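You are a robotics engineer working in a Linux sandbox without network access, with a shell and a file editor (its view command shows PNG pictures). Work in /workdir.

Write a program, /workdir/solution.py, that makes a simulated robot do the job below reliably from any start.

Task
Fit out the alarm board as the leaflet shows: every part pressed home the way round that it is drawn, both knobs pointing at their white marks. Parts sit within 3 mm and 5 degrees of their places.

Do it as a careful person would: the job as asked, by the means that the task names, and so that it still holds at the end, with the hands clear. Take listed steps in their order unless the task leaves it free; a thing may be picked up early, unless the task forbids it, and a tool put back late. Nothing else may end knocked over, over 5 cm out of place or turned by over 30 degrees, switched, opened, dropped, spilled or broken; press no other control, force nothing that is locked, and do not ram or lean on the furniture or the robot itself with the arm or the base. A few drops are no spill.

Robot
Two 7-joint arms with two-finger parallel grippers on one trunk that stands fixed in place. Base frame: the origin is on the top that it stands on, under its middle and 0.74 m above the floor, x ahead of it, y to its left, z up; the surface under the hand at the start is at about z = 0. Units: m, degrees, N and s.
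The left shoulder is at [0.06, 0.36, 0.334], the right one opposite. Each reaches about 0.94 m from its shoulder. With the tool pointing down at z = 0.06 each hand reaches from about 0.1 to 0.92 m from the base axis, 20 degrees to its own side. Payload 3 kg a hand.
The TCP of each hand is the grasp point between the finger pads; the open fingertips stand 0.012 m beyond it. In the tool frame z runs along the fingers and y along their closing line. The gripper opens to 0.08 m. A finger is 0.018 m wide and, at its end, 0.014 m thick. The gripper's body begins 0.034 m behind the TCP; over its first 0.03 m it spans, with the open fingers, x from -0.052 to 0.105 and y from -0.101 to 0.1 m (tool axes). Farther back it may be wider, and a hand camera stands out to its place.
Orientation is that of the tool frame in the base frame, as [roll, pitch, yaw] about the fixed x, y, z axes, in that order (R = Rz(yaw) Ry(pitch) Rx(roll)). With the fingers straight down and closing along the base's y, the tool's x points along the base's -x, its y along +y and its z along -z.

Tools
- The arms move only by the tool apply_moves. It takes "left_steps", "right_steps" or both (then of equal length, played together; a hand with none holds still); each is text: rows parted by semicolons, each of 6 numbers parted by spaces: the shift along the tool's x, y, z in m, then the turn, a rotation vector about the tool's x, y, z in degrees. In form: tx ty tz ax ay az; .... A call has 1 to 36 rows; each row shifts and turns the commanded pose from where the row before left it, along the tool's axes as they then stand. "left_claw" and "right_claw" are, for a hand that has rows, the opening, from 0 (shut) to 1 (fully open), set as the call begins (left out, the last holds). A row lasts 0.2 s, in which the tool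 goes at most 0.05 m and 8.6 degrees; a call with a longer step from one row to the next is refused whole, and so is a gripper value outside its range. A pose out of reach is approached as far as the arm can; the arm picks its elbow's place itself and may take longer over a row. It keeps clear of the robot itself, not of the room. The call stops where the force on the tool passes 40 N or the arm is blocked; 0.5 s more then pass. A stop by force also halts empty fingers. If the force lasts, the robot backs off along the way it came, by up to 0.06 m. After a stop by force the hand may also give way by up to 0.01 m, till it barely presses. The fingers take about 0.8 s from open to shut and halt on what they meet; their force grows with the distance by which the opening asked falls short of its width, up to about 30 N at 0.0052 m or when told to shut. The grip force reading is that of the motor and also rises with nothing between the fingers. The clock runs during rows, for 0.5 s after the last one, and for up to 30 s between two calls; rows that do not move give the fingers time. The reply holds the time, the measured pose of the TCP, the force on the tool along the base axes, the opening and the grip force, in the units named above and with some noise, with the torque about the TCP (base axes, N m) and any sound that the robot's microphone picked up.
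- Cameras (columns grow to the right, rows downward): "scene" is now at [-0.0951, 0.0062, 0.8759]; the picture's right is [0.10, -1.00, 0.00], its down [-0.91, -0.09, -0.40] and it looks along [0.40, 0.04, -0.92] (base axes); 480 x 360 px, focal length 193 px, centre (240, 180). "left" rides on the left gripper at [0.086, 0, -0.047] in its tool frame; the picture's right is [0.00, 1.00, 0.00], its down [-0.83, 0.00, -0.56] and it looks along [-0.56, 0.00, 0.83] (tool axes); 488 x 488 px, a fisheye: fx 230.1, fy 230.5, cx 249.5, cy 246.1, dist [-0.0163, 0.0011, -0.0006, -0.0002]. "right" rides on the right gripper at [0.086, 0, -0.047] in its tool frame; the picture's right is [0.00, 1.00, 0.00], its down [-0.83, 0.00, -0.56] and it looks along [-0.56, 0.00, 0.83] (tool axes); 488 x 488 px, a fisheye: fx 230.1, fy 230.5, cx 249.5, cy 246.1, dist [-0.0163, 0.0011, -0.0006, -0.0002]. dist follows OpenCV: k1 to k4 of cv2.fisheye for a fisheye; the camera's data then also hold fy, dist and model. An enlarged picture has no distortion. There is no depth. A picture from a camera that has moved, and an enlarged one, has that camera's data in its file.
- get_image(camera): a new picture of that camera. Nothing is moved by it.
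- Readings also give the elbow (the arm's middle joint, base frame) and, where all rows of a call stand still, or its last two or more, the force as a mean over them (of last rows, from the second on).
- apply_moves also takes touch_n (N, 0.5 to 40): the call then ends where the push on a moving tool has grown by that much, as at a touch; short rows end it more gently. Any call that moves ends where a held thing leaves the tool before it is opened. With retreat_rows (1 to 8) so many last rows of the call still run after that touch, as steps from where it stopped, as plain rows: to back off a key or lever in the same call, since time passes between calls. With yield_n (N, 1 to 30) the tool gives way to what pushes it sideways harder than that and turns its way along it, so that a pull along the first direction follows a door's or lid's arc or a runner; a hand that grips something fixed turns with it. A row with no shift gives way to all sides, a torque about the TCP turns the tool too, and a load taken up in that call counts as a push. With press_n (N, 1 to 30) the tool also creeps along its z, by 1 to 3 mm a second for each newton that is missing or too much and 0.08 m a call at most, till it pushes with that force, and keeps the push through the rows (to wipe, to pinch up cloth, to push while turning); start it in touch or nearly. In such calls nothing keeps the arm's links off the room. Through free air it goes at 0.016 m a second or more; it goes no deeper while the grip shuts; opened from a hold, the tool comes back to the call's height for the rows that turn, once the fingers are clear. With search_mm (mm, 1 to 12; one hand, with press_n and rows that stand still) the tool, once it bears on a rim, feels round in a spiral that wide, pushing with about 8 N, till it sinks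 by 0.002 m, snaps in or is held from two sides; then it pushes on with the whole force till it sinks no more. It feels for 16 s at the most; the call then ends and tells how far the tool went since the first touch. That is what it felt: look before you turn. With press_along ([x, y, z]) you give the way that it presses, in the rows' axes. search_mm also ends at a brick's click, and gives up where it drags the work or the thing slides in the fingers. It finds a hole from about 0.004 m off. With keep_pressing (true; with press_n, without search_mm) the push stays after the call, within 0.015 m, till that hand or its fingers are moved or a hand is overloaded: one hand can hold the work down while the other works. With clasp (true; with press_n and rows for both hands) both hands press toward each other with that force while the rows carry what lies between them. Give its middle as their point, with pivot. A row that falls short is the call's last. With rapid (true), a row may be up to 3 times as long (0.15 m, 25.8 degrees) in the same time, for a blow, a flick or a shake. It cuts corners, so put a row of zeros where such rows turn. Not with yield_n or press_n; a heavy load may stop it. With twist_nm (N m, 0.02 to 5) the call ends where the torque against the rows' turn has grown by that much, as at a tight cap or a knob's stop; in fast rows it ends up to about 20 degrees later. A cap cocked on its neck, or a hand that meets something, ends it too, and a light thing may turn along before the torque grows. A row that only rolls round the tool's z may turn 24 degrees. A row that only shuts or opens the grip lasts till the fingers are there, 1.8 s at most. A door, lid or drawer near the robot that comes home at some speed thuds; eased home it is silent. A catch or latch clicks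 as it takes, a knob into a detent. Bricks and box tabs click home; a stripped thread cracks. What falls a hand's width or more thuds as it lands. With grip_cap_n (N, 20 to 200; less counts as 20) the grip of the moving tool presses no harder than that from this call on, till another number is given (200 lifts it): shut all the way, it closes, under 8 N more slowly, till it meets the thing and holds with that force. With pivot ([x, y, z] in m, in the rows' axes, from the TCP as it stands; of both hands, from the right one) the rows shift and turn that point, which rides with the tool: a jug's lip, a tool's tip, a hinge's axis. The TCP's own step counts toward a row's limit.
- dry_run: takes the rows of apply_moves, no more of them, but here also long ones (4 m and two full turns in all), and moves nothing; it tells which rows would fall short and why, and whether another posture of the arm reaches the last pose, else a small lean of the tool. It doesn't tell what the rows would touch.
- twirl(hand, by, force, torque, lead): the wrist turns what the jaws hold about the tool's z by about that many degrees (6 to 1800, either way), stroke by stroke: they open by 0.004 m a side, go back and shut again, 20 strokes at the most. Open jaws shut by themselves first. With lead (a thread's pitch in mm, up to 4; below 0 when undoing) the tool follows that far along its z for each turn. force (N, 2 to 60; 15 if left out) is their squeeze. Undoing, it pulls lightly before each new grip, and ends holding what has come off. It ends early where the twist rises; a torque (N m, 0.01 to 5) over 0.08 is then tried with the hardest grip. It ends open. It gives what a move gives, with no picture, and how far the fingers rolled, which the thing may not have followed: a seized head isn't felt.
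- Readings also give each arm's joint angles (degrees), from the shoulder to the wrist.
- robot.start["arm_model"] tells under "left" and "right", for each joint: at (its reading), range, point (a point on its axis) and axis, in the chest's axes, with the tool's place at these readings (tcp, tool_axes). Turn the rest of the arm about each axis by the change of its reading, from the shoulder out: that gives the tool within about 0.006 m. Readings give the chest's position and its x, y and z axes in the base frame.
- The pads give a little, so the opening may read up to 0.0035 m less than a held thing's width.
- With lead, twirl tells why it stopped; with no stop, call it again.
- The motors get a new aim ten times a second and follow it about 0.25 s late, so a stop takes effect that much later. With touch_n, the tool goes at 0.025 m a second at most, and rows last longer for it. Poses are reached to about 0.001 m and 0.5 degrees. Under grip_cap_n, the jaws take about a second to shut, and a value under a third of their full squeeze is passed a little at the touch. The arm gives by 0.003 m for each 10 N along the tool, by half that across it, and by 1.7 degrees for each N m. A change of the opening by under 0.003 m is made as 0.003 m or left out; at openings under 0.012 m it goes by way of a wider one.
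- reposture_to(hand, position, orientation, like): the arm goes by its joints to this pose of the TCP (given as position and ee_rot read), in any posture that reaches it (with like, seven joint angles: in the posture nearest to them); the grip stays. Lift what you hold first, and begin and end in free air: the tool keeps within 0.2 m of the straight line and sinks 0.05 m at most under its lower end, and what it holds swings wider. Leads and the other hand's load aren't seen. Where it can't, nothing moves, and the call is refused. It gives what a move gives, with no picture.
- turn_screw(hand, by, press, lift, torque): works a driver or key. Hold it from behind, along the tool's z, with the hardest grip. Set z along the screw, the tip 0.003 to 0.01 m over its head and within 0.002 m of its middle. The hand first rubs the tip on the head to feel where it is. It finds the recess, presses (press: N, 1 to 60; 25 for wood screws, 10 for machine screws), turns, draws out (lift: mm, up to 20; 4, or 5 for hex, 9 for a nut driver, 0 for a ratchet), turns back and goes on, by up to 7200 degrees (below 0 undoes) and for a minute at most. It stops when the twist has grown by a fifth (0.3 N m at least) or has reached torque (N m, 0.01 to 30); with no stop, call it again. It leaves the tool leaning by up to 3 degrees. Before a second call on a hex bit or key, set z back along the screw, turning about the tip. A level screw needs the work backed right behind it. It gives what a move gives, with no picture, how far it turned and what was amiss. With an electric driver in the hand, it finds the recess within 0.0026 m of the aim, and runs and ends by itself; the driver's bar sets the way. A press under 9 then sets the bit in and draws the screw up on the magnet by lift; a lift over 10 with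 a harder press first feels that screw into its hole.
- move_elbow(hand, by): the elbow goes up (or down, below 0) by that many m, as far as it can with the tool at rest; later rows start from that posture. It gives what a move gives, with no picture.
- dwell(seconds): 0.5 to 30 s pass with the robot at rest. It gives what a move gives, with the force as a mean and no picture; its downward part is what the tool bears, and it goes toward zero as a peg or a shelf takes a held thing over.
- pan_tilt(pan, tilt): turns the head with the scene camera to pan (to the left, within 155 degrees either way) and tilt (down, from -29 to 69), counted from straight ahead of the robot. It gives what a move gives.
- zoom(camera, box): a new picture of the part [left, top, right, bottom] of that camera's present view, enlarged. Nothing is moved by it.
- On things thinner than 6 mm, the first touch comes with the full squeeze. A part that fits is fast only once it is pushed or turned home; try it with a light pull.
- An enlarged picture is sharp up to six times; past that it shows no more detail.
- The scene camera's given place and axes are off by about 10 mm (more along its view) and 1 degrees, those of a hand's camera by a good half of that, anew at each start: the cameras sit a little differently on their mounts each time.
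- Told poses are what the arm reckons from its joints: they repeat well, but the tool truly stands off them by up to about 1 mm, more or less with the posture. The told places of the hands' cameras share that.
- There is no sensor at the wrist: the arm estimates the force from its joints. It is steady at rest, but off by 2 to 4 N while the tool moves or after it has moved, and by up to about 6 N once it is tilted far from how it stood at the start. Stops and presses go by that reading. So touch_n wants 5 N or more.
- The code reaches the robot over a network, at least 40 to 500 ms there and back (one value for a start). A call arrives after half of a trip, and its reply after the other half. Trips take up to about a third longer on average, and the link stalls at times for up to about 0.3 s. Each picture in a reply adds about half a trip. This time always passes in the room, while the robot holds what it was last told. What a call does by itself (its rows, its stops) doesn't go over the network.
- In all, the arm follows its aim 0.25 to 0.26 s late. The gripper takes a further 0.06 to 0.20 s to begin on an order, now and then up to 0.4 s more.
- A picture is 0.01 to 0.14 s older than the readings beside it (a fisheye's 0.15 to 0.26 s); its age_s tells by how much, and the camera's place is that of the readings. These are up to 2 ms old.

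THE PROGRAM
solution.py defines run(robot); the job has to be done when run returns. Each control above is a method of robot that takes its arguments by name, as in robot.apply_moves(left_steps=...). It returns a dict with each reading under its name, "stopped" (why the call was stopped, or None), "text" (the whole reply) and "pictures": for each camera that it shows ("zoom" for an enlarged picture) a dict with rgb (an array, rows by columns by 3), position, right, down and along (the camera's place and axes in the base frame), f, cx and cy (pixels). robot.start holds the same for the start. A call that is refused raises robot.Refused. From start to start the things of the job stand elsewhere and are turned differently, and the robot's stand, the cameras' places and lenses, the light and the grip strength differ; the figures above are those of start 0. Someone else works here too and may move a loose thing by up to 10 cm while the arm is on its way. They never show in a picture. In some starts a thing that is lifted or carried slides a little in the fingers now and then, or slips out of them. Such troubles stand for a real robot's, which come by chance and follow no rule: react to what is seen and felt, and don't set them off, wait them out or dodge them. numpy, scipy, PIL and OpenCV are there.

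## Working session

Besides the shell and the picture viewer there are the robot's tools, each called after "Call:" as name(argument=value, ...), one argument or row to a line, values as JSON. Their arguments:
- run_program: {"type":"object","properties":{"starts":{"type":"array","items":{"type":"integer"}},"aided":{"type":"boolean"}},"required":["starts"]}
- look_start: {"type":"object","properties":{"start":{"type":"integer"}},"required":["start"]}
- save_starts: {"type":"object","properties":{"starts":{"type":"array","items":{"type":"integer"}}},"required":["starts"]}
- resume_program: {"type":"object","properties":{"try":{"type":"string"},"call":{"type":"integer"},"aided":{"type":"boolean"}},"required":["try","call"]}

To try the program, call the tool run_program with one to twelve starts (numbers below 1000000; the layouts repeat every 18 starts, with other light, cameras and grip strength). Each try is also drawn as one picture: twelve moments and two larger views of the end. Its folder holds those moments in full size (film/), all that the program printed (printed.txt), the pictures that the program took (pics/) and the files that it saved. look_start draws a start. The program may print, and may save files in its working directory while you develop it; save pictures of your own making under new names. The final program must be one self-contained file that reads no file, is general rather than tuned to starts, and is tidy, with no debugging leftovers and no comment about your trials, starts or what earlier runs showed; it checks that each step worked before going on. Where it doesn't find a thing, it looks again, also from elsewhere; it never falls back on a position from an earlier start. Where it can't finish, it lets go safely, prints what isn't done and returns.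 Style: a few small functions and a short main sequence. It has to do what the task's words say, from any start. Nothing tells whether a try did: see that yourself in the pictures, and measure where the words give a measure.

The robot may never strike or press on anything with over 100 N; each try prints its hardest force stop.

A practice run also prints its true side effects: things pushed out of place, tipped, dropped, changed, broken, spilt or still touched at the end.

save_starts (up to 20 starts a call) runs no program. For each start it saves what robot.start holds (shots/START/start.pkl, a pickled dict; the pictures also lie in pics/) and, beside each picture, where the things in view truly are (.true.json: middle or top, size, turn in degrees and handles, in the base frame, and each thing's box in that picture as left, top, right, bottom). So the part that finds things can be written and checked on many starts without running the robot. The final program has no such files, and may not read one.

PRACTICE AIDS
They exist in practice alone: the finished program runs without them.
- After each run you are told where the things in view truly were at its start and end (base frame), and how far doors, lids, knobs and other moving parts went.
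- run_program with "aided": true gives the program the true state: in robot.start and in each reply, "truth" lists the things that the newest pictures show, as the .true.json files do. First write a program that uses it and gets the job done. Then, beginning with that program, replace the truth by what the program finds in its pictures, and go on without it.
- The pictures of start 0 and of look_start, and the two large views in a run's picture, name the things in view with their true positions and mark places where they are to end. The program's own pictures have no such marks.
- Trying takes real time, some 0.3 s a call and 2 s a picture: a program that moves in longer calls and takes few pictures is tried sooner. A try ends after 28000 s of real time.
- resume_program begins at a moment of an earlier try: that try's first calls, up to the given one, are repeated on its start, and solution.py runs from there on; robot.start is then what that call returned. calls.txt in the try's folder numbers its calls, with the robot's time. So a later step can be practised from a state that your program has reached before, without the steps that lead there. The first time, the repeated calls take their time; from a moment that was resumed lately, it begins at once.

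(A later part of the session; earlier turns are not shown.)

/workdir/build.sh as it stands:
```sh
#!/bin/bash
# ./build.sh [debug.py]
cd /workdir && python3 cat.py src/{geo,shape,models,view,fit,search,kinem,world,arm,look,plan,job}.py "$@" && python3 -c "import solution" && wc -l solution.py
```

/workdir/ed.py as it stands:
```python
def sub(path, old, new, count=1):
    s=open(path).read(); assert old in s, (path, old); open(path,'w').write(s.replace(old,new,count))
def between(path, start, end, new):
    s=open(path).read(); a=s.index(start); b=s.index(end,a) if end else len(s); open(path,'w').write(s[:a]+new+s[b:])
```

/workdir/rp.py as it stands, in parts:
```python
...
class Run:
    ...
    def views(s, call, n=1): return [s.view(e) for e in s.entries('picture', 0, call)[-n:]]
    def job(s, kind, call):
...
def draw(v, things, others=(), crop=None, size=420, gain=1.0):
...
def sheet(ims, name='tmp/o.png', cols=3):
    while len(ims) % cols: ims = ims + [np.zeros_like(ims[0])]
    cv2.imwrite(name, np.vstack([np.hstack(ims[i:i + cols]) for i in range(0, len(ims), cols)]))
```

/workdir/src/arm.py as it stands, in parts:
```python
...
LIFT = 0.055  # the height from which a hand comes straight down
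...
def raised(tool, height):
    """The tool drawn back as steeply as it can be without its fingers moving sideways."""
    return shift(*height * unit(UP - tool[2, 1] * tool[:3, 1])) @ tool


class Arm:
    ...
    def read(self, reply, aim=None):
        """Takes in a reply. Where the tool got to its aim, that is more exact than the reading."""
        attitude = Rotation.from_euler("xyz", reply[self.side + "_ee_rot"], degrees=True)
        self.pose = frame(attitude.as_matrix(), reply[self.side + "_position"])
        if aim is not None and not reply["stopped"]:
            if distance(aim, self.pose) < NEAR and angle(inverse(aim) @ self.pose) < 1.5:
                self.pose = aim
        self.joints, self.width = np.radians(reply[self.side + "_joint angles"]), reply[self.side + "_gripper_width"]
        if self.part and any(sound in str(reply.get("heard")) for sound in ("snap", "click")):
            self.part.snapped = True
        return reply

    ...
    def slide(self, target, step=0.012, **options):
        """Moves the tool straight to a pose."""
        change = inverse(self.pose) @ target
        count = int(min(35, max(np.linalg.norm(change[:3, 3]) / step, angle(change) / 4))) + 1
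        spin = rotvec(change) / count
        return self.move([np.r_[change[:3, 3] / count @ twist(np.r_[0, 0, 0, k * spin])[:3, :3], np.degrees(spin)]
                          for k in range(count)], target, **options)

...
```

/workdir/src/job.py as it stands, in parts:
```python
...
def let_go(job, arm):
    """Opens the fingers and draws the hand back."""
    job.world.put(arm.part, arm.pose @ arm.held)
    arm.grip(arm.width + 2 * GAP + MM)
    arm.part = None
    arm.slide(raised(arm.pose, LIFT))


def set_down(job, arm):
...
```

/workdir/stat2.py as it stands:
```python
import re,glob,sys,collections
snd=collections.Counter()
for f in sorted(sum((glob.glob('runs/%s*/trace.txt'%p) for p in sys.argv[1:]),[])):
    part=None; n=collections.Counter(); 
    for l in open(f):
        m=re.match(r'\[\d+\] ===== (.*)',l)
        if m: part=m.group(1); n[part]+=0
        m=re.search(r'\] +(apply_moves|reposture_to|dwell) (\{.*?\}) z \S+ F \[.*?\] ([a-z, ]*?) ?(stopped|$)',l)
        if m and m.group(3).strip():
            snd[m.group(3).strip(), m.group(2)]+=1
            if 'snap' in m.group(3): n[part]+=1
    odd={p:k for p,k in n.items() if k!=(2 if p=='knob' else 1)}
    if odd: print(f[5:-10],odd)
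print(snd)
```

Call:
run_program(
  starts=[33,34,35,36,37,38,39,40,41,42,27,23],
  aided=true,
)

```text
start 33: the program ran to its end; ended at 1460 s after 969 calls; force stops 1, the hardest at 40 N; side effects: none; picture: runs/026_start33/film.png
truly, at the start (base frame, m): alarm board middle [0.252, -0.004, 0.016], turned -12.0 degrees; memory chip middle [0.249, 0.226, 0.011], turned -120.0 degrees; controller module middle [0.275, 0.327, 0.013], turned 161.0 degrees; blue relay middle [0.406, 0.263, 0.014], turned -7.0 degrees; round siren middle [0.354, -0.14, 0.012], turned -37.0 degrees; display module middle [0.359, 0.212, 0.014], turned -93.0 degrees; motion sensor middle [0.257, -0.139, 0.014], turned -170.0 degrees; smoke sensor middle [0.32, -0.271, 0.017], turned -54.0 degrees; green terminal block middle [0.318, -0.184, 0.014], turned -105.0 degrees; alarm leaflet middle [0.562, -0.01, 0.133], turned -86.0 degrees; beige parts tray middle [0.291, 0.245, 0.007], turned -93.0 degrees; grey parts tray middle [0.305, -0.28, 0.007], turned -90.0 degrees
truly, at the end (base frame, m): alarm board middle [0.25, -0.005, 0.016], turned -12.0 degrees; memory chip middle [0.238, -0.004, 0.021], turned -12.0 degrees; controller module middle [0.183, 0.008, 0.023], turned -12.0 degrees; blue relay middle [0.282, -0.014, 0.027], turned 168.0 degrees; round siren middle [0.322, -0.022, 0.027], turned -102.0 degrees; display module middle [0.208, 0.05, 0.023], turned -12.0 degrees; motion sensor middle [0.283, 0.035, 0.029], turned -12.0 degrees; smoke sensor middle [0.332, 0.024, 0.027], turned -12.0 degrees; green terminal block middle [0.324, -0.068, 0.027], turned -12.0 degrees; pointer knob middle [0.164, -0.033, 0.029], turned -12.0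 degrees; pointer knob middle [0.201, -0.041, 0.029], turned -12.0 degrees; red key top middle [0.234, -0.048, 0.025], turned 77.0 degrees; yellow key top middle [0.264, -0.055, 0.025], turned -102.0 degrees; green key top middle [0.293, -0.061, 0.025], turned 78.0 degrees
[101] Trying again: the right arm was stopped on its way
[537] Trying again: the left arm was stopped on its way
[969] All parts are home.
calls 969 clock 1460.0 real 1850 cpu 285 ['336716']

start 34: the program ran to its end; ended at 1339 s after 829 calls; force stops 1, the hardest at 40 N; side effects: none; picture: runs/026_start34/film.png
truly, at the start (base frame, m): alarm board middle [0.352, 0.152, 0.016], turned -179.0 degrees; memory chip middle [0.467, 0.352, 0.011], turned -2.0 degrees; controller module middle [0.409, 0.313, 0.013], turned -163.0 degrees; blue relay middle [0.4, 0.481, 0.014], turned 150.0 degrees; round siren middle [0.353, -0.056, 0.017], turned 98.0 degrees; display module middle [0.42, 0.396, 0.014], turned -2.0 degrees; motion sensor middle [0.344, 0.017, 0.014], turned 159.0 degrees; smoke sensor middle [0.429, 0.008, 0.012], turned -56.0 degrees; green terminal block middle [0.35, -0.101, 0.013], turned -95.0 degrees; pointer knob middle [0.272, 0.485, 0.013], turned 138.0 degrees; pointer knob middle [0.257, 0.343, 0.013], turned 44.0 degrees; alarm leaflet middle [0.596, 0.122, 0.133], turned -90.0 degrees; beige parts tray middle [0.355, 0.39, 0.007], turned -90.0 degrees; orange t-shirt middle [0.374, 0.667, 0.007], its own corners (two of the hem, then the upper outer ends) [[0.237, 0.534, 0.011], [0.512, 0.534, 0.011], [0.422, 0.642, 0.005], [0.327, 0.644, 0.005]], the middle of its top edge [0.375, 0.555, 0.006], 44% lying open; grey parts tray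 middle [0.355, -0.13, 0.007], turned -90.0 degrees
truly, at the end (base frame, m): alarm board middle [0.35, 0.152, 0.016], turned -180.0 degrees; memory chip middle [0.362, 0.154, 0.021], turned 180.0 degrees; controller module middle [0.418, 0.154, 0.023], turned -180.0 degrees; blue relay middle [0.317, 0.154, 0.027], turned 180.0 degrees; round siren middle [0.276, 0.154, 0.027], turned 90.0 degrees; display module middle [0.402, 0.108, 0.023], turned -180.0 degrees; motion sensor middle [0.326, 0.106, 0.029], turned -180.0 degrees; smoke sensor middle [0.276, 0.106, 0.027], turned -180.0 degrees; green terminal block middle [0.263, 0.198, 0.027], turned -180.0 degrees; pointer knob middle [0.389, 0.198, 0.029], turned -180.0 degrees; pointer knob middle [0.427, 0.198, 0.029], turned -178.0 degrees; red key top middle [0.355, 0.198, 0.025], turned -180.0 degrees; yellow key top middle [0.325, 0.198, 0.025], turned 90.0 degrees; green key top middle [0.295, 0.198, 0.025], turned 0.0 degrees
[829] All parts are home.
calls 829 clock 1339.0 real 1713 cpu 239 ['315144']

start 35: the program ran to its end; ended at 1855 s after 960 calls; force stops 3, the hardest at 40 N; side effects: none; picture: runs/026_start35/film.png
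truly, at the start (base frame, m): alarm board middle [0.329, -0.171, 0.016], turned -81.0 degrees; memory chip middle [0.471, 0.163, 0.011], turned 80.0 degrees; controller module middle [0.378, 0.125, 0.013], turned -92.0 degrees; blue relay middle [0.318, -0.002, 0.014], turned 151.0 degrees; round siren middle [0.334, -0.35, 0.017], turned -116.0 degrees; display module middle [0.433, 0.006, 0.014], turned 137.0 degrees; motion sensor middle [0.426, -0.337, 0.019], turned 0.0 degrees; smoke sensor middle [0.332, -0.403, 0.017], turned -63.0 degrees; green terminal block middle [0.406, -0.383, 0.013], turned 95.0 degrees; pointer knob middle [0.283, 0.059, 0.013], turned 66.0 degrees; red key top middle [0.161, -0.503, 0.006], turned -97.0 degrees; yellow key top middle [0.245, -0.511, 0.011], turned 68.0 degrees; green key top middle [0.153, -0.452, 0.006], turned -136.0 degrees; alarm leaflet middle [0.617, -0.104, 0.133], turned -90.0 degrees; grey parts tray middle [0.355, -0.43, 0.007], turned -90.0 degrees; yellow duster middle [0.328, -0.693, 0.016], its own corners [[0.414, -0.652, 0.001], [0.434, -0.732, 0.013], [0.223, -0.704, 0.001], [0.283, -0.622, 0.002]], 30% lying open
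truly, at the end (base frame, m): alarm board middle [0.323, -0.161, 0.016], turned -78.0 degrees; memory chip middle [0.318, -0.149, 0.022], turned -78.0 degrees; controller module middle [0.307, -0.094, 0.023], turned -79.0 degrees; blue relay middle [0.327, -0.193, 0.027], turned -79.0 degrees; round siren middle [0.336, -0.234, 0.027], turned -78.0 degrees; display module middle [0.355, -0.101, 0.023], turned -78.0 degrees; motion sensor middle [0.373, -0.175, 0.029], turned -78.0 degrees; smoke sensor middle [0.383, -0.224, 0.027], turned -78.0 degrees; green terminal block middle [0.295, -0.254, 0.027], turned -78.0 degrees; pointer knob middle [0.27, -0.131, 0.029], turned -78.0 degrees; pointer knob middle [0.262, -0.094, 0.029], turned -80.0 degrees; red key top middle [0.276, -0.164, 0.025], turned 12.0 degrees; yellow key top middle [0.283, -0.193, 0.025], turned 102.0 degrees; green key top middle [0.289, -0.223, 0.025], turned -78.0 degrees
[960] All parts are home.
calls 960 clock 1854.6 real 2064 cpu 279 ['333884']

start 36: the program ran to its end; ended at 1533 s after 817 calls; force stops 2, the hardest at 40 N; side effects: none; picture: runs/026_start36/film.png
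truly, at the start (base frame, m): alarm board middle [0.271, 0.024, 0.016], turned 16.0 degrees; memory chip middle [0.337, 0.283, 0.011], turned 8.0 degrees; controller module middle [0.328, 0.233, 0.014], turned -90.0 degrees; blue relay middle [0.31, 0.364, 0.014], turned 30.0 degrees; round siren middle [0.325, -0.199, 0.017], turned -35.0 degrees; display module middle [0.398, 0.256, 0.014], turned -90.0 degrees; motion sensor middle [0.406, -0.139, 0.019], turned 168.0 degrees; smoke sensor middle [0.392, -0.21, 0.017], turned -82.0 degrees; green terminal block middle [0.42, -0.08, 0.008], turned 137.0 degrees; pointer knob middle [0.244, 0.283, 0.013], turned -166.0 degrees; green key top middle [0.273, -0.307, 0.011], turned -105.0 degrees; alarm leaflet middle [0.607, 0.057, 0.133], turned -93.0 degrees; grey parts tray middle [0.349, -0.229, 0.007], turned -90.0 degrees; beige parts tray middle [0.328, 0.285, 0.007], turned -90.0 degrees; orange t-shirt middle [0.374, 0.567, 0.007], its own corners (two of the hem, then the upper outer ends) [[0.237, 0.434, 0.011], [0.512, 0.434, 0.011], [0.422, 0.542, 0.005], [0.327, 0.544, 0.005]], the middle of its top edge [0.375, 0.455, 0.006], 44% lying open
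truly, at the end (base frame, m): alarm board middle [0.324, 0.019, 0.016], turned 18.0 degrees; memory chip middle [0.313, 0.014, 0.021], turned 18.0 degrees; controller module middle [0.26, -0.003, 0.023], turned 18.0 degrees; blue relay middle [0.356, 0.027, 0.027], turned -162.0 degrees; round siren middle [0.395, 0.04, 0.027], turned 17.0 degrees; display module middle [0.261, 0.046, 0.023], turned 17.0 degrees; motion sensor middle [0.333, 0.07, 0.029], turned 18.0 degrees; smoke sensor middle [0.38, 0.086, 0.027], turned 18.0 degrees; green terminal block middle [0.42, 0.002, 0.027], turned 17.0 degrees; pointer knob middle [0.3, -0.037, 0.029], turned 19.0 degrees; pointer knob middle [0.264, -0.048, 0.029], turned 16.0 degrees; red key top middle [0.332, -0.026, 0.025], turned -72.0 degrees; yellow key top middle [0.361, -0.017, 0.025], turned -162.0 degrees; green key top middle [0.389, -0.008, 0.025], turned 18.0 degrees
[31] Trying again: the views of the board do not agree
[817] All parts are home.
calls 817 clock 1532.6 real 1829 cpu 236 ['398564']

start 37: the program ran to its end; ended at 1465 s after 838 calls; force stops 2, the hardest at 40 N; side effects: none; picture: runs/026_start37/film.png
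truly, at the start (base frame, m): alarm board middle [0.312, 0.139, 0.016], turned 96.0 degrees; memory chip middle [0.29, 0.384, 0.011], turned 98.0 degrees; controller module middle [0.355, 0.338, 0.014], turned -90.0 degrees; blue relay middle [0.29, 0.446, 0.014], turned -145.0 degrees; round siren middle [0.309, -0.101, 0.017], turned -121.0 degrees; display module middle [0.425, 0.36, 0.014], turned -90.0 degrees; motion sensor middle [0.393, -0.034, 0.019], turned 14.0 degrees; smoke sensor middle [0.425, -0.155, 0.018], turned -90.0 degrees; green terminal block middle [0.394, -0.092, 0.013], turned 162.0 degrees; pointer knob middle [0.24, 0.486, 0.013], turned 114.0 degrees; pointer knob middle [0.267, 0.316, 0.013], turned -4.0 degrees; alarm leaflet middle [0.623, 0.052, 0.133], turned -89.0 degrees; orange t-shirt middle [0.374, 0.667, 0.007], its own corners (two of the hem, then the upper outer ends) [[0.237, 0.534, 0.011], [0.512, 0.534, 0.011], [0.422, 0.642, 0.005], [0.327, 0.644, 0.005]], the middle of its top edge [0.375, 0.555, 0.006], 44% lying open; beige parts tray middle [0.355, 0.39, 0.007], turned -90.0 degrees; grey parts tray middle [0.355, -0.13, 0.007], turned -90.0 degrees
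truly, at the end (base frame, m): alarm board middle [0.309, 0.135, 0.016], turned 96.0 degrees; memory chip middle [0.312, 0.123, 0.021], turned 95.0 degrees; controller module middle [0.318, 0.068, 0.023], turned 95.0 degrees; blue relay middle [0.308, 0.168, 0.027], turned -84.0 degrees; round siren middle [0.304, 0.209, 0.027], turned -83.0 degrees; display module middle [0.271, 0.079, 0.023], turned 96.0 degrees; motion sensor middle [0.261, 0.154, 0.029], turned 96.0 degrees; smoke sensor middle [0.256, 0.204, 0.027], turned 96.0 degrees; green terminal block middle [0.346, 0.225, 0.027], turned 95.0 degrees; pointer knob middle [0.359, 0.1, 0.029], turned 97.0 degrees; pointer knob middle [0.363, 0.062, 0.029], turned 96.0 degrees; red key top middle [0.356, 0.134, 0.025], turned -85.0 degrees; yellow key top middle [0.353, 0.164, 0.025], turned 6.0 degrees; green key top middle [0.35, 0.193, 0.025], turned -174.0 degrees
[838] All parts are home.
calls 838 clock 1465.1 real 1811 cpu 266 ['401640']

start 38: the program ran to its end; ended at 1610 s after 888 calls; force stops 3, the hardest at 40 N; side effects: none; picture: runs/026_start38/film.png
truly, at the start (base frame, m): alarm board middle [0.335, -0.08, 0.016], turned -88.0 degrees; memory chip middle [0.297, 0.149, 0.011], turned -163.0 degrees; controller module middle [0.469, 0.269, 0.013], turned 146.0 degrees; blue relay middle [0.315, 0.07, 0.012], turned -15.0 degrees; round siren middle [0.321, -0.275, 0.017], turned -113.0 degrees; display module middle [0.425, 0.16, 0.014], turned -90.0 degrees; motion sensor middle [0.407, -0.275, 0.019], turned 0.0 degrees; smoke sensor middle [0.425, -0.355, 0.018], turned -90.0 degrees; green terminal block middle [0.407, -0.315, 0.013], turned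 -68.0 degrees; yellow key top middle [0.252, -0.367, 0.011], turned -59.0 degrees; green key top middle [0.285, -0.275, 0.011], turned -90.0 degrees; grey parts tray middle [0.355, -0.33, 0.007], turned -90.0 degrees; alarm leaflet middle [0.62, -0.063, 0.133], turned -91.0 degrees; yellow duster middle [0.328, -0.593, 0.016], its own corners [[0.415, -0.551, 0.001], [0.434, -0.631, 0.013], [0.223, -0.604, 0.001], [0.283, -0.521, 0.002]], 30% lying open; beige parts tray middle [0.355, 0.19, 0.007], turned -90.0 degrees
truly, at the end (base frame, m): alarm board middle [0.33, -0.08, 0.016], turned -90.0 degrees; memory chip middle [0.328, -0.068, 0.021], turned -90.0 degrees; controller module middle [0.328, -0.012, 0.023], turned -90.0 degrees; blue relay middle [0.328, -0.113, 0.027], turned -90.0 degrees; round siren middle [0.328, -0.154, 0.027], turned -180.0 degrees; display module middle [0.374, -0.028, 0.023], turned -90.0 degrees; motion sensor middle [0.376, -0.104, 0.029], turned -89.0 degrees; smoke sensor middle [0.376, -0.154, 0.027], turned -90.0 degrees; green terminal block middle [0.284, -0.166, 0.027], turned -90.0 degrees; pointer knob middle [0.284, -0.04, 0.029], turned -92.0 degrees; pointer knob middle [0.284, -0.002, 0.029], turned -91.0 degrees; red key top middle [0.284, -0.074, 0.025], turned 90.0 degrees; yellow key top middle [0.284, -0.104, 0.025], turned 0.0 degrees; green key top middle [0.284, -0.134, 0.025], turned -90.0 degrees
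[90] Trying again: the memory chip is not where it was
[665] Trying again: a part slipped out
[888] All parts are home.
calls 888 clock 1609.9 real 1886 cpu 264 ['331036']

start 39: the program ran to its end; ended at 1361 s after 756 calls; force stops 2, the hardest at 40 N; side effects: none; picture: runs/026_start39/film.png
truly, at the start (base frame, m): alarm board middle [0.334, 0.016, 0.016], turned -81.0 degrees; memory chip middle [0.294, 0.362, 0.011], turned -68.0 degrees; controller module middle [0.339, 0.28, 0.014], turned -126.0 degrees; blue relay middle [0.521, 0.294, 0.009], turned 137.0 degrees; round siren middle [0.357, -0.141, 0.017], turned 22.0 degrees; display module middle [0.428, 0.208, 0.014], turned -124.0 degrees; motion sensor middle [0.425, -0.175, 0.02], turned -90.0 degrees; smoke sensor middle [0.396, -0.226, 0.017], turned -95.0 degrees; green terminal block middle [0.327, -0.254, 0.013], turned 18.0 degrees; red key top middle [0.281, -0.27, 0.011], turned 162.0 degrees; green key top middle [0.285, -0.175, 0.011], turned -90.0 degrees; alarm leaflet middle [0.631, 0.002, 0.133], turned -90.0 degrees; grey parts tray middle [0.355, -0.23, 0.007], turned -90.0 degrees; beige parts tray middle [0.355, 0.29, 0.007], turned -90.0 degrees; orange t-shirt middle [0.374, 0.567, 0.007], its own corners (two of the hem, then the upper outer ends) [[0.237, 0.434, 0.011], [0.512, 0.434, 0.011], [0.422, 0.542, 0.005], [0.327, 0.544, 0.005]], the middle of its top edge [0.375, 0.455, 0.006], 44% lying open; yellow duster middle [0.328, -0.493, 0.016], its own corners [[0.415, -0.451, 0.001], [0.434, -0.531, 0.013], [0.223, -0.504, 0.001], [0.283, -0.421, 0.002]], 30% lying open
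truly, at the end (base frame, m): alarm board middle [0.332, 0.015, 0.016], turned -82.0 degrees; memory chip middle [0.328, 0.027, 0.022], turned -81.0 degrees; controller module middle [0.32, 0.082, 0.023], turned -81.0 degrees; blue relay middle [0.334, -0.017, 0.027], turned 98.0 degrees; round siren middle [0.34, -0.058, 0.027], turned 99.0 degrees; display module middle [0.367, 0.073, 0.023], turned -81.0 degrees; motion sensor middle [0.381, -0.002, 0.029], turned -82.0 degrees; smoke sensor middle [0.388, -0.051, 0.027], turned -81.0 degrees; green terminal block middle [0.299, -0.077, 0.027], turned -81.0 degrees; pointer knob middle [0.275, 0.086, 0.029], turned -82.0 degrees; pointer knob middle [0.28, 0.048, 0.029], turned -80.0 degrees; red key top middle [0.285, 0.014, 0.025], turned -172.0 degrees; yellow key top middle [0.29, -0.015, 0.025], turned 98.0 degrees; green key top middle [0.294, -0.045, 0.025], turned -82.0 degrees
[756] All parts are home.
calls 756 clock 1361.1 real 1708 cpu 207 ['307600']

start 40: the program ran to its end; ended at 1416 s after 843 calls; force stops 2, the hardest at 40 N; side effects: none; picture: runs/026_start40/film.png
truly, at the start (base frame, m): alarm board middle [0.257, 0.02, 0.016], turned -28.0 degrees; memory chip middle [0.458, 0.351, 0.011], turned -108.0 degrees; controller module middle [0.343, 0.362, 0.013], turned -142.0 degrees; blue relay middle [0.306, 0.286, 0.014], turned -135.0 degrees; round siren middle [0.331, -0.181, 0.017], turned 167.0 degrees; display module middle [0.447, 0.217, 0.014], turned -79.0 degrees; motion sensor middle [0.418, -0.093, 0.014], turned 67.0 degrees; smoke sensor middle [0.425, -0.255, 0.018], turned -90.0 degrees; green terminal block middle [0.327, -0.25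, 0.013], turned -177.0 degrees; pointer knob middle [0.257, 0.326, 0.013], turned 140.0 degrees; pointer knob middle [0.272, 0.199, 0.013], turned 25.0 degrees; beige parts tray middle [0.351, 0.285, 0.007], turned -90.0 degrees; alarm leaflet middle [0.628, 0.074, 0.133], turned -89.0 degrees; orange t-shirt middle [0.375, 0.566, 0.007], its own corners (two of the hem, then the upper outer ends) [[0.237, 0.434, 0.011], [0.512, 0.433, 0.011], [0.422, 0.542, 0.005], [0.328, 0.544, 0.005]], the middle of its top edge [0.375, 0.455, 0.006], 44% lying open; grey parts tray middle [0.355, -0.23, 0.007], turned -90.0 degrees
truly, at the end (base frame, m): alarm board middle [0.255, 0.019, 0.016], turned -28.0 degrees; memory chip middle [0.244, 0.023, 0.021], turned -28.0 degrees; controller module middle [0.194, 0.049, 0.023], turned -28.0 degrees; blue relay middle [0.283, 0.002, 0.027], turned -28.0 degrees; round siren middle [0.32, -0.018, 0.027], turned -119.0 degrees; display module middle [0.23, 0.082, 0.023], turned -28.0 degrees; motion sensor middle [0.298, 0.048, 0.029], turned -29.0 degrees; smoke sensor middle [0.342, 0.024, 0.027], turned -28.0 degrees; green terminal block middle [0.309, -0.062, 0.027], turned -28.0 degrees; pointer knob middle [0.198, -0.003, 0.029], turned -27.0 degrees; pointer knob middle [0.165, 0.015, 0.029], turned -30.0 degrees; red key top middle [0.228, -0.019, 0.025], turned 62.0 degrees; yellow key top middle [0.255, -0.033, 0.025], turned 62.0 degrees; green key top middle [0.281, -0.047, 0.025], turned -28.0 degrees
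[180] Trying again: the fingers missed it
[843] All parts are home.
calls 843 clock 1415.9 real 1759 cpu 264 ['316032']

start 41: the program ran to its end; ended at 1424 s after 939 calls; force stops 2, the hardest at 40 N; side effects: none; picture: runs/026_start41/film.png
truly, at the start (base frame, m): alarm board middle [0.319, 0.029, 0.016], turned -109.0 degrees; memory chip middle [0.3, 0.346, 0.011], turned -48.0 degrees; controller module middle [0.383, 0.318, 0.013], turned -91.0 degrees; blue relay middle [0.333, 0.205, 0.014], turned 119.0 degrees; round siren middle [0.334, -0.133, 0.017], turned 14.0 degrees; display module middle [0.425, 0.26, 0.014], turned -90.0 degrees; motion sensor middle [0.413, -0.137, 0.019], turned 83.0 degrees; smoke sensor middle [0.399, -0.231, 0.017], turned -172.0 degrees; green terminal block middle [0.351, -0.2, 0.013], turned -36.0 degrees; yellow key top middle [0.275, -0.298, 0.011], turned 87.0 degrees; green key top middle [0.277, -0.165, 0.011], turned -169.0 degrees; alarm leaflet middle [0.624, 0.07, 0.133], turned -90.0 degrees; beige parts tray middle [0.355, 0.29, 0.007], turned -90.0 degrees; grey parts tray middle [0.355, -0.23, 0.007], turned -90.0 degrees; orange t-shirt middle [0.375, 0.566, 0.007], its own corners (two of the hem, then the upper outer ends) [[0.237, 0.434, 0.011], [0.512, 0.433, 0.011], [0.422, 0.542, 0.005], [0.328, 0.544, 0.005]], the middle of its top edge [0.375, 0.455, 0.006], 44% lying open
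truly, at the end (base frame, m): alarm board middle [0.313, 0.023, 0.016], turned -109.0 degrees; memory chip middle [0.315, 0.035, 0.022], turned -110.0 degrees; controller module middle [0.334, 0.088, 0.023], turned -109.0 degrees; blue relay middle [0.3, -0.007, 0.027], turned -110.0 degrees; round siren middle [0.287, -0.046, 0.027], turned 70.0 degrees; display module middle [0.372, 0.057, 0.023], turned -109.0 degrees; motion sensor middle [0.349, -0.015, 0.029], turned -110.0 degrees; smoke sensor middle [0.332, -0.062, 0.027], turned -109.0 degrees; green terminal block middle [0.241, -0.043, 0.027], turned -110.0 degrees; pointer knob middle [0.296, 0.112, 0.029], turned -110.0 degrees; pointer knob middle [0.283, 0.076, 0.029], turned -110.0 degrees; red key top middle [0.272, 0.044, 0.025], turned 161.0 degrees; yellow key top middle [0.262, 0.016, 0.025], turned 161.0 degrees; green key top middle [0.252, -0.012, 0.025], turned 160.0 degrees
[411] Trying again: the terminal block is not where it was
[677] Trying again: the red key is not where it was
[939] All parts are home.
calls 939 clock 1423.5 real 1780 cpu 253 ['455624']

start 42: the program ran to its end; ended at 1560 s after 836 calls; force stops 1, the hardest at 40 N; side effects: none; picture: runs/026_start42/film.png
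truly, at the start (base frame, m): alarm board middle [0.383, 0.089, 0.016], turned 94.0 degrees; memory chip middle [0.318, 0.289, 0.011], turned -111.0 degrees; controller module middle [0.305, 0.406, 0.013], turned -118.0 degrees; blue relay middle [0.563, 0.406, 0.009], turned 125.0 degrees; display module middle [0.425, 0.31, 0.014], turned -90.0 degrees; motion sensor middle [0.397, -0.128, 0.019], turned 93.0 degrees; smoke sensor middle [0.425, -0.205, 0.018], turned -90.0 degrees; green terminal block middle [0.381, -0.209, 0.013], turned 164.0 degrees; alarm leaflet middle [0.6, 0.098, 0.133], turned -89.0 degrees; beige parts tray middle [0.355, 0.34, 0.007], turned -90.0 degrees; grey parts tray middle [0.355, -0.18, 0.007], turned -90.0 degrees; orange t-shirt middle [0.375, 0.616, 0.007], its own corners (two of the hem, then the upper outer ends) [[0.237, 0.484, 0.011], [0.512, 0.483, 0.011], [0.422, 0.592, 0.005], [0.328, 0.594, 0.005]], the middle of its top edge [0.375, 0.505, 0.006], 44% lying open
truly, at the end (base frame, m): alarm board middle [0.38, 0.085, 0.016], turned 95.0 degrees; memory chip middle [0.383, 0.073, 0.021], turned 95.0 degrees; controller module middle [0.388, 0.017, 0.023], turned 95.0 degrees; blue relay middle [0.379, 0.118, 0.027], turned -85.0 degrees; round siren middle [0.376, 0.159, 0.027], turned 5.0 degrees; display module middle [0.34, 0.029, 0.023], turned 95.0 degrees; motion sensor middle [0.332, 0.105, 0.029], turned 95.0 degrees; smoke sensor middle [0.328, 0.155, 0.027], turned 95.0 degrees; green terminal block middle [0.419, 0.174, 0.027], turned 95.0 degrees; pointer knob middle [0.432, 0.011, 0.029], turned 96.0 degrees; pointer knob middle [0.429, 0.049, 0.029], turned 97.0 degrees; red key top middle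 [0.426, 0.082, 0.025], turned 95.0 degrees; yellow key top middle [0.424, 0.112, 0.025], turned -175.0 degrees; green key top middle [0.421, 0.142, 0.025], turned -176.0 degrees
[228] Trying again: the right hand did not get through
[836] All parts are home.
calls 836 clock 1560.2 real 1767 cpu 234 ['322456']

start 27: the program ran to its end; ended at 1633 s after 932 calls; force stops 4, the hardest at 40 N; side effects: none; picture: runs/026_start27/film.png
truly, at the start (base frame, m): alarm board middle [0.265, 0.034, 0.016], turned -32.0 degrees; memory chip middle [0.409, 0.327, 0.011], turned -26.0 degrees; controller module middle [0.31, 0.238, 0.013], turned 34.0 degrees; blue relay middle [0.415, 0.414, 0.012], turned 158.0 degrees; round siren middle [0.366, -0.136, 0.017], turned 173.0 degrees; display module middle [0.437, 0.225, 0.014], turned -144.0 degrees; motion sensor middle [0.425, -0.175, 0.02], turned -90.0 degrees; smoke sensor middle [0.401, -0.227, 0.017], turned -156.0 degrees; green terminal block middle [0.306, -0.237, 0.013], turned -55.0 degrees; pointer knob middle [0.264, 0.386, 0.013], turned -63.0 degrees; pointer knob middle [0.234, 0.278, 0.013], turned -47.0 degrees; alarm leaflet middle [0.62, 0.083, 0.133], turned -87.0 degrees; orange t-shirt middle [0.375, 0.566, 0.007], its own corners (two of the hem, then the upper outer ends) [[0.237, 0.434, 0.011], [0.512, 0.433, 0.011], [0.422, 0.542, 0.005], [0.328, 0.544, 0.005]], the middle of its top edge [0.375, 0.455, 0.006], 44% lying open; beige parts tray middle [0.355, 0.29, 0.007], turned -90.0 degrees; grey parts tray middle [0.355, -0.23, 0.007], turned -90.0 degrees
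truly, at the end (base frame, m): alarm board middle [0.261, 0.036, 0.016], turned -32.0 degrees; memory chip middle [0.25, 0.04, 0.022], turned -32.0 degrees; controller module middle [0.202, 0.07, 0.023], turned -32.0 degrees; blue relay middle [0.288, 0.016, 0.027], turned 148.0 degrees; round siren middle [0.323, -0.005, 0.027], turned -122.0 degrees; display module middle [0.24, 0.101, 0.023], turned -32.0 degrees; motion sensor middle [0.306, 0.062, 0.029], turned -32.0 degrees; smoke sensor middle [0.348, 0.035, 0.027], turned -32.0 degrees; green terminal block middle [0.309, -0.049, 0.027], turned -32.0 degrees; pointer knob middle [0.17, 0.038, 0.029], turned -33.0 degrees; pointer knob middle [0.203, 0.018, 0.029], turned -31.0 degrees; red key top middle [0.231, 0.0, 0.025], turned 148.0 degrees; yellow key top middle [0.257, -0.016, 0.025], turned -122.0 degrees; green key top middle [0.282, -0.032, 0.025], turned -122.0 degrees
[478] Trying again: the left arm was stopped on its way
[542] Trying again: the terminal block is not where it was
[932] All parts are home.
calls 932 clock 1632.8 real 1929 cpu 286 ['330488']

start 23: the program ran to its end; ended at 1571 s after 971 calls; force stops 3, the hardest at 40 N; side effects: none; picture: runs/026_start23/film.png
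truly, at the start (base frame, m): alarm board middle [0.319, 0.029, 0.016], turned -109.0 degrees; memory chip middle [0.3, 0.346, 0.011], turned -48.0 degrees; controller module middle [0.383, 0.318, 0.013], turned -91.0 degrees; blue relay middle [0.333, 0.205, 0.014], turned 119.0 degrees; round siren middle [0.334, -0.133, 0.017], turned 14.0 degrees; display module middle [0.425, 0.26, 0.014], turned -90.0 degrees; motion sensor middle [0.413, -0.137, 0.019], turned 83.0 degrees; smoke sensor middle [0.399, -0.231, 0.017], turned -172.0 degrees; green terminal block middle [0.351, -0.2, 0.013], turned -36.0 degrees; alarm leaflet middle [0.624, 0.07, 0.133], turned -90.0 degrees; beige parts tray middle [0.355, 0.29, 0.007], turned -90.0 degrees; grey parts tray middle [0.355, -0.23, 0.007], turned -90.0 degrees
truly, at the end (base frame, m): alarm board middle [0.317, 0.032, 0.016], turned -110.0 degrees; memory chip middle [0.319, 0.044, 0.021], turned -109.0 degrees; controller module middle [0.338, 0.097, 0.023], turned -110.0 degrees; blue relay middle [0.304, 0.002, 0.027], turned 71.0 degrees; round siren middle [0.29, -0.037, 0.027], turned -19.0 degrees; display module middle [0.376, 0.066, 0.023], turned -110.0 degrees; motion sensor middle [0.352, -0.006, 0.029], turned -109.0 degrees; smoke sensor middle [0.335, -0.053, 0.027], turned -109.0 degrees; green terminal block middle [0.245, -0.033, 0.027], turned -109.0 degrees; pointer knob middle [0.3, 0.121, 0.029], turned -109.0 degrees; pointer knob middle [0.287, 0.085, 0.029], turned -110.0 degrees; red key top middle [0.276, 0.053, 0.025], turned -110.0 degrees; yellow key top middle [0.266, 0.025, 0.025], turned 160.0 degrees; green key top middle [0.256, -0.003, 0.025], turned 160.0 degrees
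[203] Trying again: the right arm was stopped on its way
[971] All parts are home.
calls 971 clock 1571.1 real 1905 cpu 280 ['326480']
```

```bash
cd /workdir && rm -rf runs/*/pics; ls runs/026_start33
t(){ awk -F'[][]' -v a=$2 -v b=$3 '$2>=a && $2<=b' runs/026_start$1/trace.txt | grep -v -E "overview|refit|sight_board|choose_seat \(|find_parts" | cut -c1-175; echo; }; t 33 100 101; t 33 536 537; t 38 75 90; t 40 165 180; t 41 395 411; t 41 660 677;  t 42 226 228; t 27 477 478; t 27 530 542; t 23 202 203; python3 stat2.py 026
```

```text
calls.txt
film
film.png
log.pkl
printed.txt
solution.py
trace.txt
[100] check_hold (True, [98, 97, 61, 97], [-0.3 0.4 -0.9][0.4 1.3 0.2], w 13.0) 0s
[101]  reposture_to {} z 84.3 F [-0.3, -0.6, -0.2] stopped (right hand): the held thing left the tool; the commanded pose is now the measured one
[101] PRINT Trying again: the right arm was stopped on its way

[536] check_hold (True, [92, 92, 91, 86], [-0.9 0.4 0.7][ 0.9 2.8 -0.3], w 21.2) 0s
[536] choose_seat None 0s
[536] choose_rest ([57., 50., 5., 83., 6., 96., 11.]), [ 295.2, -126.3,  24.6]), slant 49, up 12) 2s
[537]  reposture_to {} z 75.0 F [-1.7, 2.0, -1.6] stopped (left hand): the held thing left the tool; the commanded pose is now the measured one
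[537] PRINT Trying again: the left arm was stopped on its way

[75] ===== memory chip
[86] settle (memory chip, np.False_, [0, 0, 0, 0, 0, 0, 0, 0, 0, 0], [295.7, 148.5, 13.6]), up, [-0.0, -0.07, 1.0], yaw -162.9) 1s
[90] settle (memory chip, np.False_, [0, 0, 2, 0, 0, 0, 2, 0, 0, 0], [295.7, 148.5, 13.6]), up, [-0.0, -0.07, 1.0], yaw -162.9) 2s
[90] PRINT Trying again: the memory chip is not where it was

[170] settle (relay, np.True_, [78, 78, 78, 57, 84, 84, 79, 78, 78, 78, 58, 58], [306. , 287.4, 13.8]), up, [0.0, -1.0, -0.01], yaw 45.5) 3s
[170] choose_grasp (right, q, [ 63., 45.,  8., 92., -6., 43., -63.]), tip, [ 0. , 6. , 16.2]), in-part 92, world 2, w 22.0) 2s
[178]  apply_moves {touch_n: 9} z 20.3 F [0.4, 0.5, 2.0] 
[180] take_hold TROUBLE the fingers missed it
[180] PRINT Trying again: the fingers missed it

[395] is_home (motion sensor, np.True_, [85], [ 0.2, 0.1, 1.1, -0.3])) 0s
[395] ===== terminal block
[405] settle (terminal block, np.False_, [38, 33, 24, 19, 48, 46, 31, 35, 33, 27, 21, 28], [ 350.4, -201.1,  13.1]), up, [1.0, -0.01, -0.01], yaw 114.0) 4s
[411] settle (terminal block, np.False_, [14, 23, 22, 15, 24, 20, 19, 13, 17, 16, 20, 20], [ 350.4, -201.1,  13.1]), up, [1.0, -0.01, -0.01], yaw 114.0) 4s
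[411] PRINT Trying again: the terminal block is not where it was

[667] settle (red key, np.False_, [1, 1, 1, 1, 1, 1, 1, 1, 1, 1], [ 292.5, -382.4,  7.8]), up, [0.06, 1.0, -0.0], yaw 3.8) 1s
[677] settle (red key, np.False_, [1, 1, 1, 1, 1, 1, 0, 0, 0, 0], [ 292.5, -382.4,  7.8]), up, [0.06, 1.0, -0.0], yaw 3.8) 1s
[677] PRINT Trying again: the red key is not where it was

[226]  apply_moves {touch_n: 9} z 25.2 F [0.8, 0.3, 0.2] 
[227] take_hold ([97], width 16.2) 1s
[228]  apply_moves {} z 78.4 F [0.1, -0.4, -2.0] stopped in row 5 (right hand): the held thing left the tool; the commanded pose is now the measured one
[228]  arrive off [-0.6 1.4 1.9][-0.1 -0.1 0.1] [ 58. 16.  5. 143. -2. 21. 89.]
[228] PRINT Trying again: the right hand did not get through

[477] check_hold (True, [82, 84, 88, 83], [ 1.  0.1 -0.3][-0.4 0.1 0.2], w 21.1) 0s
[477] choose_seat None 0s
[477] choose_rest ([ 59., 42., -1., 98., -28., 86., -23.]), [409. , -28.6, 22.5]), slant 52, up 12) 1s
[478]  reposture_to {} z 78.3 F [0.2, 0.0, 1.7] stopped (left hand): the held thing left the tool; the commanded pose is now the measured one
[478] PRINT Trying again: the left arm was stopped on its way

[538] settle (terminal block, np.False_, [39, 22, 24, 15, 39, 39, 32, 18, 27, 18, 29, 25], [ 370. , -299.9,  16.5]), up, [-0.19, -0.0, 0.98], yaw 96.1) 3s
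[542] settle (terminal block, np.False_, [12, 25, 13, 13, 25, 28, 13, 11, 22, 17, 18, 15], [ 370. , -299.9,  16.5]), up, [-0.19, -0.0, 0.98], yaw 96.1) 3s
[542] PRINT Trying again: the terminal block is not where it was

[202] check_hold (True, [89, 98, 98, 98], [-0.1 0.  0.6][ 0.1 -1.2 -0.3], w 20.7) 0s
[202] choose_seat None 0s
[202] choose_rest ([ 52., 63.,  9., 60., 24., 100., 36.]), [303.8, 224.5, 30.8]), slant 53, up 8) 2s
[203]  reposture_to {} z 83.8 F [1.6, -1.3, -1.4] stopped (right hand): the held thing left the tool; the commanded pose is now the measured one
[203] PRINT Trying again: the right arm was stopped on its way

026_start36 {'smoke sensor': 2}
Counter({('snap', '{press_n: 25}'): 126, ('snap', '{press_n: 28, search_mm: 3}'): 19, ('snap', '{}'): 9, ('snap', '{touch_n: 6}'): 3, ('pop', '{}'): 1})
```

```bash
cd /workdir && t(){ awk -F'[][]' -v a=$2 -v b=$3 '$2>=a && $2<=b' runs/026_start$1/trace.txt | grep -v -E "overview|refit|sight_board|choose_seat \(" | cut -c1-${4:-175}; echo; }; n=$(grep -n "pop" runs/026_start36/trace.txt | head -1 | sed 's/.*\[\([0-9]*\)\] .*/\1/'); grep "pop" runs/026_start36/trace.txt | cut -c1-200; n=$(grep "pop" runs/026_start36/trace.txt | awk -F'[][]' '{print $2}'); t 36 $((n-40)) $((n+60)); t 41 412 445 330; t 27 479 575 330 | grep -E "find_parts|settle \(term"
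```

```text
[388]  apply_moves {} z 35.3 F [-1.5, -1.0, 2.3] pop 
[351] is_home (display, np.True_, [89], [ 0.2, 0.1, 0.8, -0.3])) 0s
[351] ===== smoke sensor
[361] settle (smoke sensor, np.True_, [82, 82, 18, 16, 82, 41, 42, 21, 51, 36, 52, 22], [ 390.4, -209.7,  16.6]), up, [-0.0, -0.0, 1.0], yaw -82.5) 6s
[361] choose_grasp (left, q, [ 54., 38.,  6., 103., -6., 40., -34.]), tip, [-5. , -0. , 10.7]), in-part 0, world 0, w 20.0) 4s
[367]  apply_moves {touch_n: 9} z 26.7 F [-1.4, -1.5, 0.3] 
[368] take_hold ([92], width 18.5) 0s
[371] check_hold (True, [90, 90, 90, 90], [-0.5 -0.3 -1. ][ 0.4 0.9 -0.6], w 18.5) 0s
[375] check_hold (True, [92, 91, 92, 91], [-0.1 0.4 0.1][-0.1 -0.  0.2], w 18.5) 0s
[380] check_hold (True, [80, 80, 80, 80], [ 0.2 -0.1 -0.2][-0.1 -0.4 0. ], w 18.5) 0s
[384]  apply_moves {touch_n: 6} z 42.6 F [-1.6, -0.3, 1.6] stopped in row 8 (left hand): the force on the tool changed by as much as was asked; the commanded pose now lies on 
[385]  apply_moves {press_n: 25} z 41.0 F [-3.1, 3.2, 27.0] 
[386]  pressed False smoke sensor tool-home [ 0.2 0.1 -1.8][0.4 0.1 0.4] F [ 0.4 -0.7 -1.8] w 18.7
[387]  apply_moves {press_n: 28, search_mm: 3} z 35.3 F [-0.9, 0.6, 4.4] snap stopped in row 10 (left hand): it sank and bears again, or is held from two sides; the commanded 
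[387]  pressed True smoke sensor tool-home [5.2 3.2 1.1][ 0.4 -0.3 -0.1] F [ 0.8 0.6 -4.4] w 18.7
[388]  apply_moves {} z 35.3 F [-1.5, -1.0, 2.3] pop 
[389]  apply_moves {} z 89.9 F [-0.2, -1.4, 1.5] snap 
[391] is_home (smoke sensor, np.True_, [83], [0.1, 0.1, 0.1, 0.3])) 0s
[391] ===== motion sensor
[400] settle (motion sensor, np.True_, [82, 82, 48, 51, 82, 50, 32, 48, 13, 13, 25, 13], [ 404.8, -138.3,  18.5]), up, [0.01, 0.0, 1.0], yaw 167.8) 6s
[400] choose_grasp (left, q, [ 52., 31.,  3., 114., -2., 35., 89.]), tip, [-4. , -0. , 15.2]), in-part 0, world 1, w 21.0) 1s
[406]  apply_moves {touch_n: 9} z 31.0 F [-2.0, -0.2, 2.5] 
[407] take_hold ([77], width 20.4) 0s
[410] check_hold (True, [79, 79, 79, 79], [-0.1 -0. -0.4][-0.3 0.4 -0.5], w 20.4) 0s
[415] check_hold (True, [80, 81, 81, 81], [ 0.3 -0.3 0. ][ 0.1 0.2 -0.1], w 20.4) 0s
[420] check_hold (True, [82, 82, 81, 82], [ 0.1 0. -0.1][ 0.  0.2 -0.1], w 20.4) 0s
[424]  apply_moves {touch_n: 6} z 42.5 F [-0.3, -1.5, 1.8] stopped in row 11 (left hand): the force on the tool changed by as much as was asked; the commanded pose now lies on
[425]  apply_moves {press_n: 25} z 40.4 F [-3.3, 0.9, 24.5] snap 
[426]  pressed True motion sensor tool-home [ 0.6 -0.  0.9][-0.2 -0.1 -0.1] F [-3.7 0.2 -8.1] w 20.4
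[430] is_home (motion sensor, np.True_, [89], [ 0.4, -0.1, 1.3, -0.5])) 0s
[430] ===== terminal block
[440] settle (terminal block, np.True_, [86, 89, 32, 26, 89, 86, 66, 60, 48, 51, 51, 69], [418.1, -80.2,  8. ]), up, [1.0, 0.0, -0.01], yaw -25.5) 3s
[440] choose_grasp (left, q, [ 47., 27.,  3., 126., -6., 21., 12.]), tip, [-3. , 0. , 16.3]), in-part 96, world 5, w 22.0) 1s
[448]  apply_moves {touch_n: 9} z 17.6 F [-0.4, -1.3, 2.6] 

[434] find_parts ([], ter[ 255 -221  12] kno[228 278 15] kno[190 195 10] red[ 222 -368  8] yel[ 274 -299  12] gre[ 278 -167  10]) 5s
[434] ===== terminal block
[445] settle (terminal block, np.True_, [91, 89, 56, 27, 91, 89, 64, 62, 61, 66, 58, 50], [ 255.7, -219.3,  12.9]), up, [1.0, 0.01, -0.01], yaw -173.0) 3s
[445] settle (green key, np.True_, [83, 84, 83, 81, 82, 82, 82, 82, 84, 83, 84, 83], [ 277.4, -165. ,  10.8]), up, [-0.01, -0.0, 1.0], yaw -79.0) 1s
[445] choose_grasp (left, q, [ 62., 31.,  8., 121., -60., 19., 89.]), tip, [-0.5, 0. , 15.8]), in-part 68, world 22, w 22.0) 1s

[492] find_parts ([], ter[ 461 -141  16] kno[265 387 13] kno[234 278 15] red[ 250 -271  13] yel[ 156 -232  7] gre[ 284 -156  10]) 5s
[503] settle (terminal block, np.True_, [85, 59, 59, 66, 85, 54, 60, 57, 66, 44, 47, 43], [ 463.4, -142.3,  12.9]), up, [-1.0, -0.01, -0.01], yaw 110.1) 3s
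[538] settle (terminal block, np.False_, [39, 22, 24, 15, 39, 39, 32, 18, 27, 18, 29, 25], [ 370. , -299.9,  16.5]), up, [-0.19, -0.0, 0.98], yaw 96.1) 3s
[542] settle (terminal block, np.False_, [12, 25, 13, 13, 25, 28, 13, 11, 22, 17, 18, 15], [ 370. , -299.9,  16.5]), up, [-0.19, -0.0, 0.98], yaw 96.1) 3s
[558] find_parts ([], ter[ 380 -245  12] kno[265 387 14] kno[234 278 15] red[ 251 -271  11] yel[ 156 -232  6] gre[ 283 -155  11]) 4s
[570] settle (terminal block, np.True_, [94, 92, 45, 26, 94, 92, 66, 69, 64, 64, 63, 47], [ 380. , -245.6,  13.2]), up, [1.0, -0.0, -0.0], yaw -33.1) 3s
```

```bash
cd /workdir && t(){ awk -F'[][]' -v a=$2 -v b=$3 '$2>=a && $2<=b' runs/026_start$1/trace.txt | grep -v -E "overview|refit|sight_board|choose_seat \(" | cut -c1-${4:-175}; echo; }; t 40 181 225 | head -12; sed -n '177,181p' runs/026_start40/calls.txt | cut -c1-260; python3 - <<'E'
from rp import *
r=Run('026_start40'); j,p=r.job('choose_grasp',170)
vs=r.views(177,3)
sheet([draw(v,[(p.shape,p.pose)],crop=(p.middle,0.03)) for v in vs])
E
```

```text
[196] find_parts ([], rel[310 228 13] sir[ 332 -181  18] dis[447 220 12] smo[ 428 -253  16] mot[420 -91 14] ter[ 328 -248  13] kno[272 201 11] kno[255 327 15] red[ 259 -243  1
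[196] ===== relay
[209] settle (relay, np.True_, [51, 53, 35, 33, 85, 85, 68, 68, 79, 79, 53, 53], [310.4, 227.3, 13.8]), up, [0.0, 1.0, -0.01], yaw -131.0) 3s
[209] settle (knob, np.True_, [92, 69, 85, 66, 92, 92, 92, 87, 83, 70, 53, 64], [271.7, 200.7, 13.5]), up, [0.0, 0.0, 1.0], yaw 26.1) 3s
[209] choose_grasp (right, q, [ 62., 37.,  5., 105., -9., 39., -65.]), tip, [-0. , -6. , 15.8]), in-part 88, world 3, w 22.0) 3s
[217]  apply_moves {touch_n: 9} z 20.8 F [0.0, 1.0, 2.0] 
[218] take_hold ([89], width 21.3) 1s
[221] check_hold (True, [94, 94, 93, 92], [-0.5 -1.  0.6][ 0.3 -0.3 0.3], w 21.3) 0s
[221] choose_seat None 0s
[221] choose_rest ([ 50., 28.,  4., 123., -5., 29., -20.]), [389.6, 103.6, 15.5]), slant 0, up 88) 1s
[224] check_hold (True, [92, 92, 91, 91], [0.1 0. 0. ][ 0.1 -0.1 -0. ], w 21.3) 0s

177 303.7 s apply_moves
178 306.0 s apply_moves
179 307.3 s apply_moves
180 308.5 s apply_moves
181 310.2 s apply_moves
```

View /workdir/tmp/o.png

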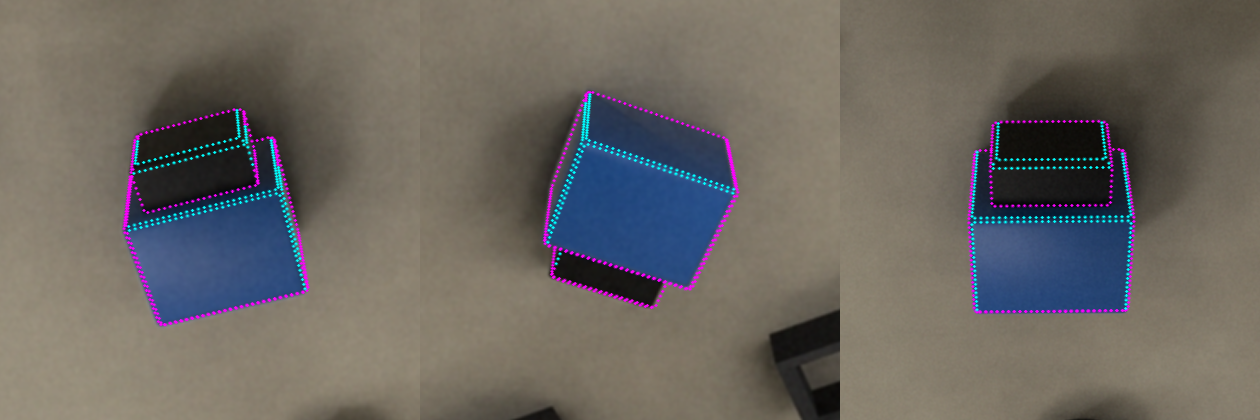

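```bash
cd /workdir && python3 - <<'E'
from ed import *
p='src/arm.py'
sub(p,'''        if self.part and any(sound in str(reply.get("heard")) for sound in ("snap", "click")):
            self.part.snapped = True
''','''        snap, pop = (str(reply.get("heard")).rfind(sound) for sound in ("snap", "pop"))
        if self.part and snap != pop:  # a part snaps into its socket, and pops where it comes loose again
            self.part.snapped = snap > pop
''')
p='src/job.py'
sub(p,'''    arm.part = None
    arm.slide(raised(arm.pose, LIFT))
''','''    arm.slide(raised(arm.pose, LIFT))
    arm.part = None
''')
E
grep -h -o "heard[^,]*" runs/026*/calls.txt | sort | uniq -c | head; cat runs/02[3-6]*/trace.txt | grep -E "^\[[0-9]+\] +(apply_moves|reposture_to|dwell)" | sed -E 's/.*F \[[^]]*\] //; s/stopped.*//' | sort | uniq -c; ./build.sh; (timeout 3000 python3 psim.py 2 101 102 > tmp/ps_a.txt 2>&1 &) ; (timeout 3000 python3 psim.py 2 103 104 > tmp/ps_b.txt 2>&1 &); sleep 570; cat tmp/ps_a.txt tmp/ps_b.txt
```

```text
   1582 
      2 pop 
    506 snap 
1746 solution.py
101 start2 [266. -99.] 56s rel:R; ter:R; red:R
101 start3 [385.  35.] 45s rel:R; ter:R
101 start6 [333.  71.] 43s rel:RR; ter:R
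101 start8 [ 423. -142.] 56s rel:R; yel:R
101 start9 [361.  54.] 56s rel:R; ter:R
101 start11 [254. -81.] 54s con:R; rel:R; ter:R
101 start12 [280.  70.] 57s rel:RR; smo:DRR; yel:D
101 start15 [334.  37.] 33s rel:R; ter:RR
101 start16 [329. 198.] 68s rel:R; ter:R; kno:R
101 start17 [ 422. -164.] 62s rel:R; smo:R; ter:R; red:R; gre:R
103 start2 [278. -94.] 57s rel:R; ter:R; kno:R; red:[(([ 177., -338.,    6.]), 'up0') no grasp, no drag]
103 start3 [404.  28.] 43s rel:R; ter:R
103 start6 [331.  72.] 55s rel:RR; ter:R
103 start8 [ 425. -167.] 60s rel:R; yel:R
103 start9 [329.  55.] 53s rel:R; ter:R
103 start11 [370. -49.] 56s con:R; rel:R; ter:R
103 start12 [308.  53.] 45s rel:R; smo:R
103 start15 [304.  13.] 50s rel:R; ter:R; kno:R
103 start16 [295. 184.] 58s mem:R; rel:R; ter:R
103 start17 [ 253. -150.] 73s mem:D; rel:R; ter:R; red:R; yel:R; gre:R
```

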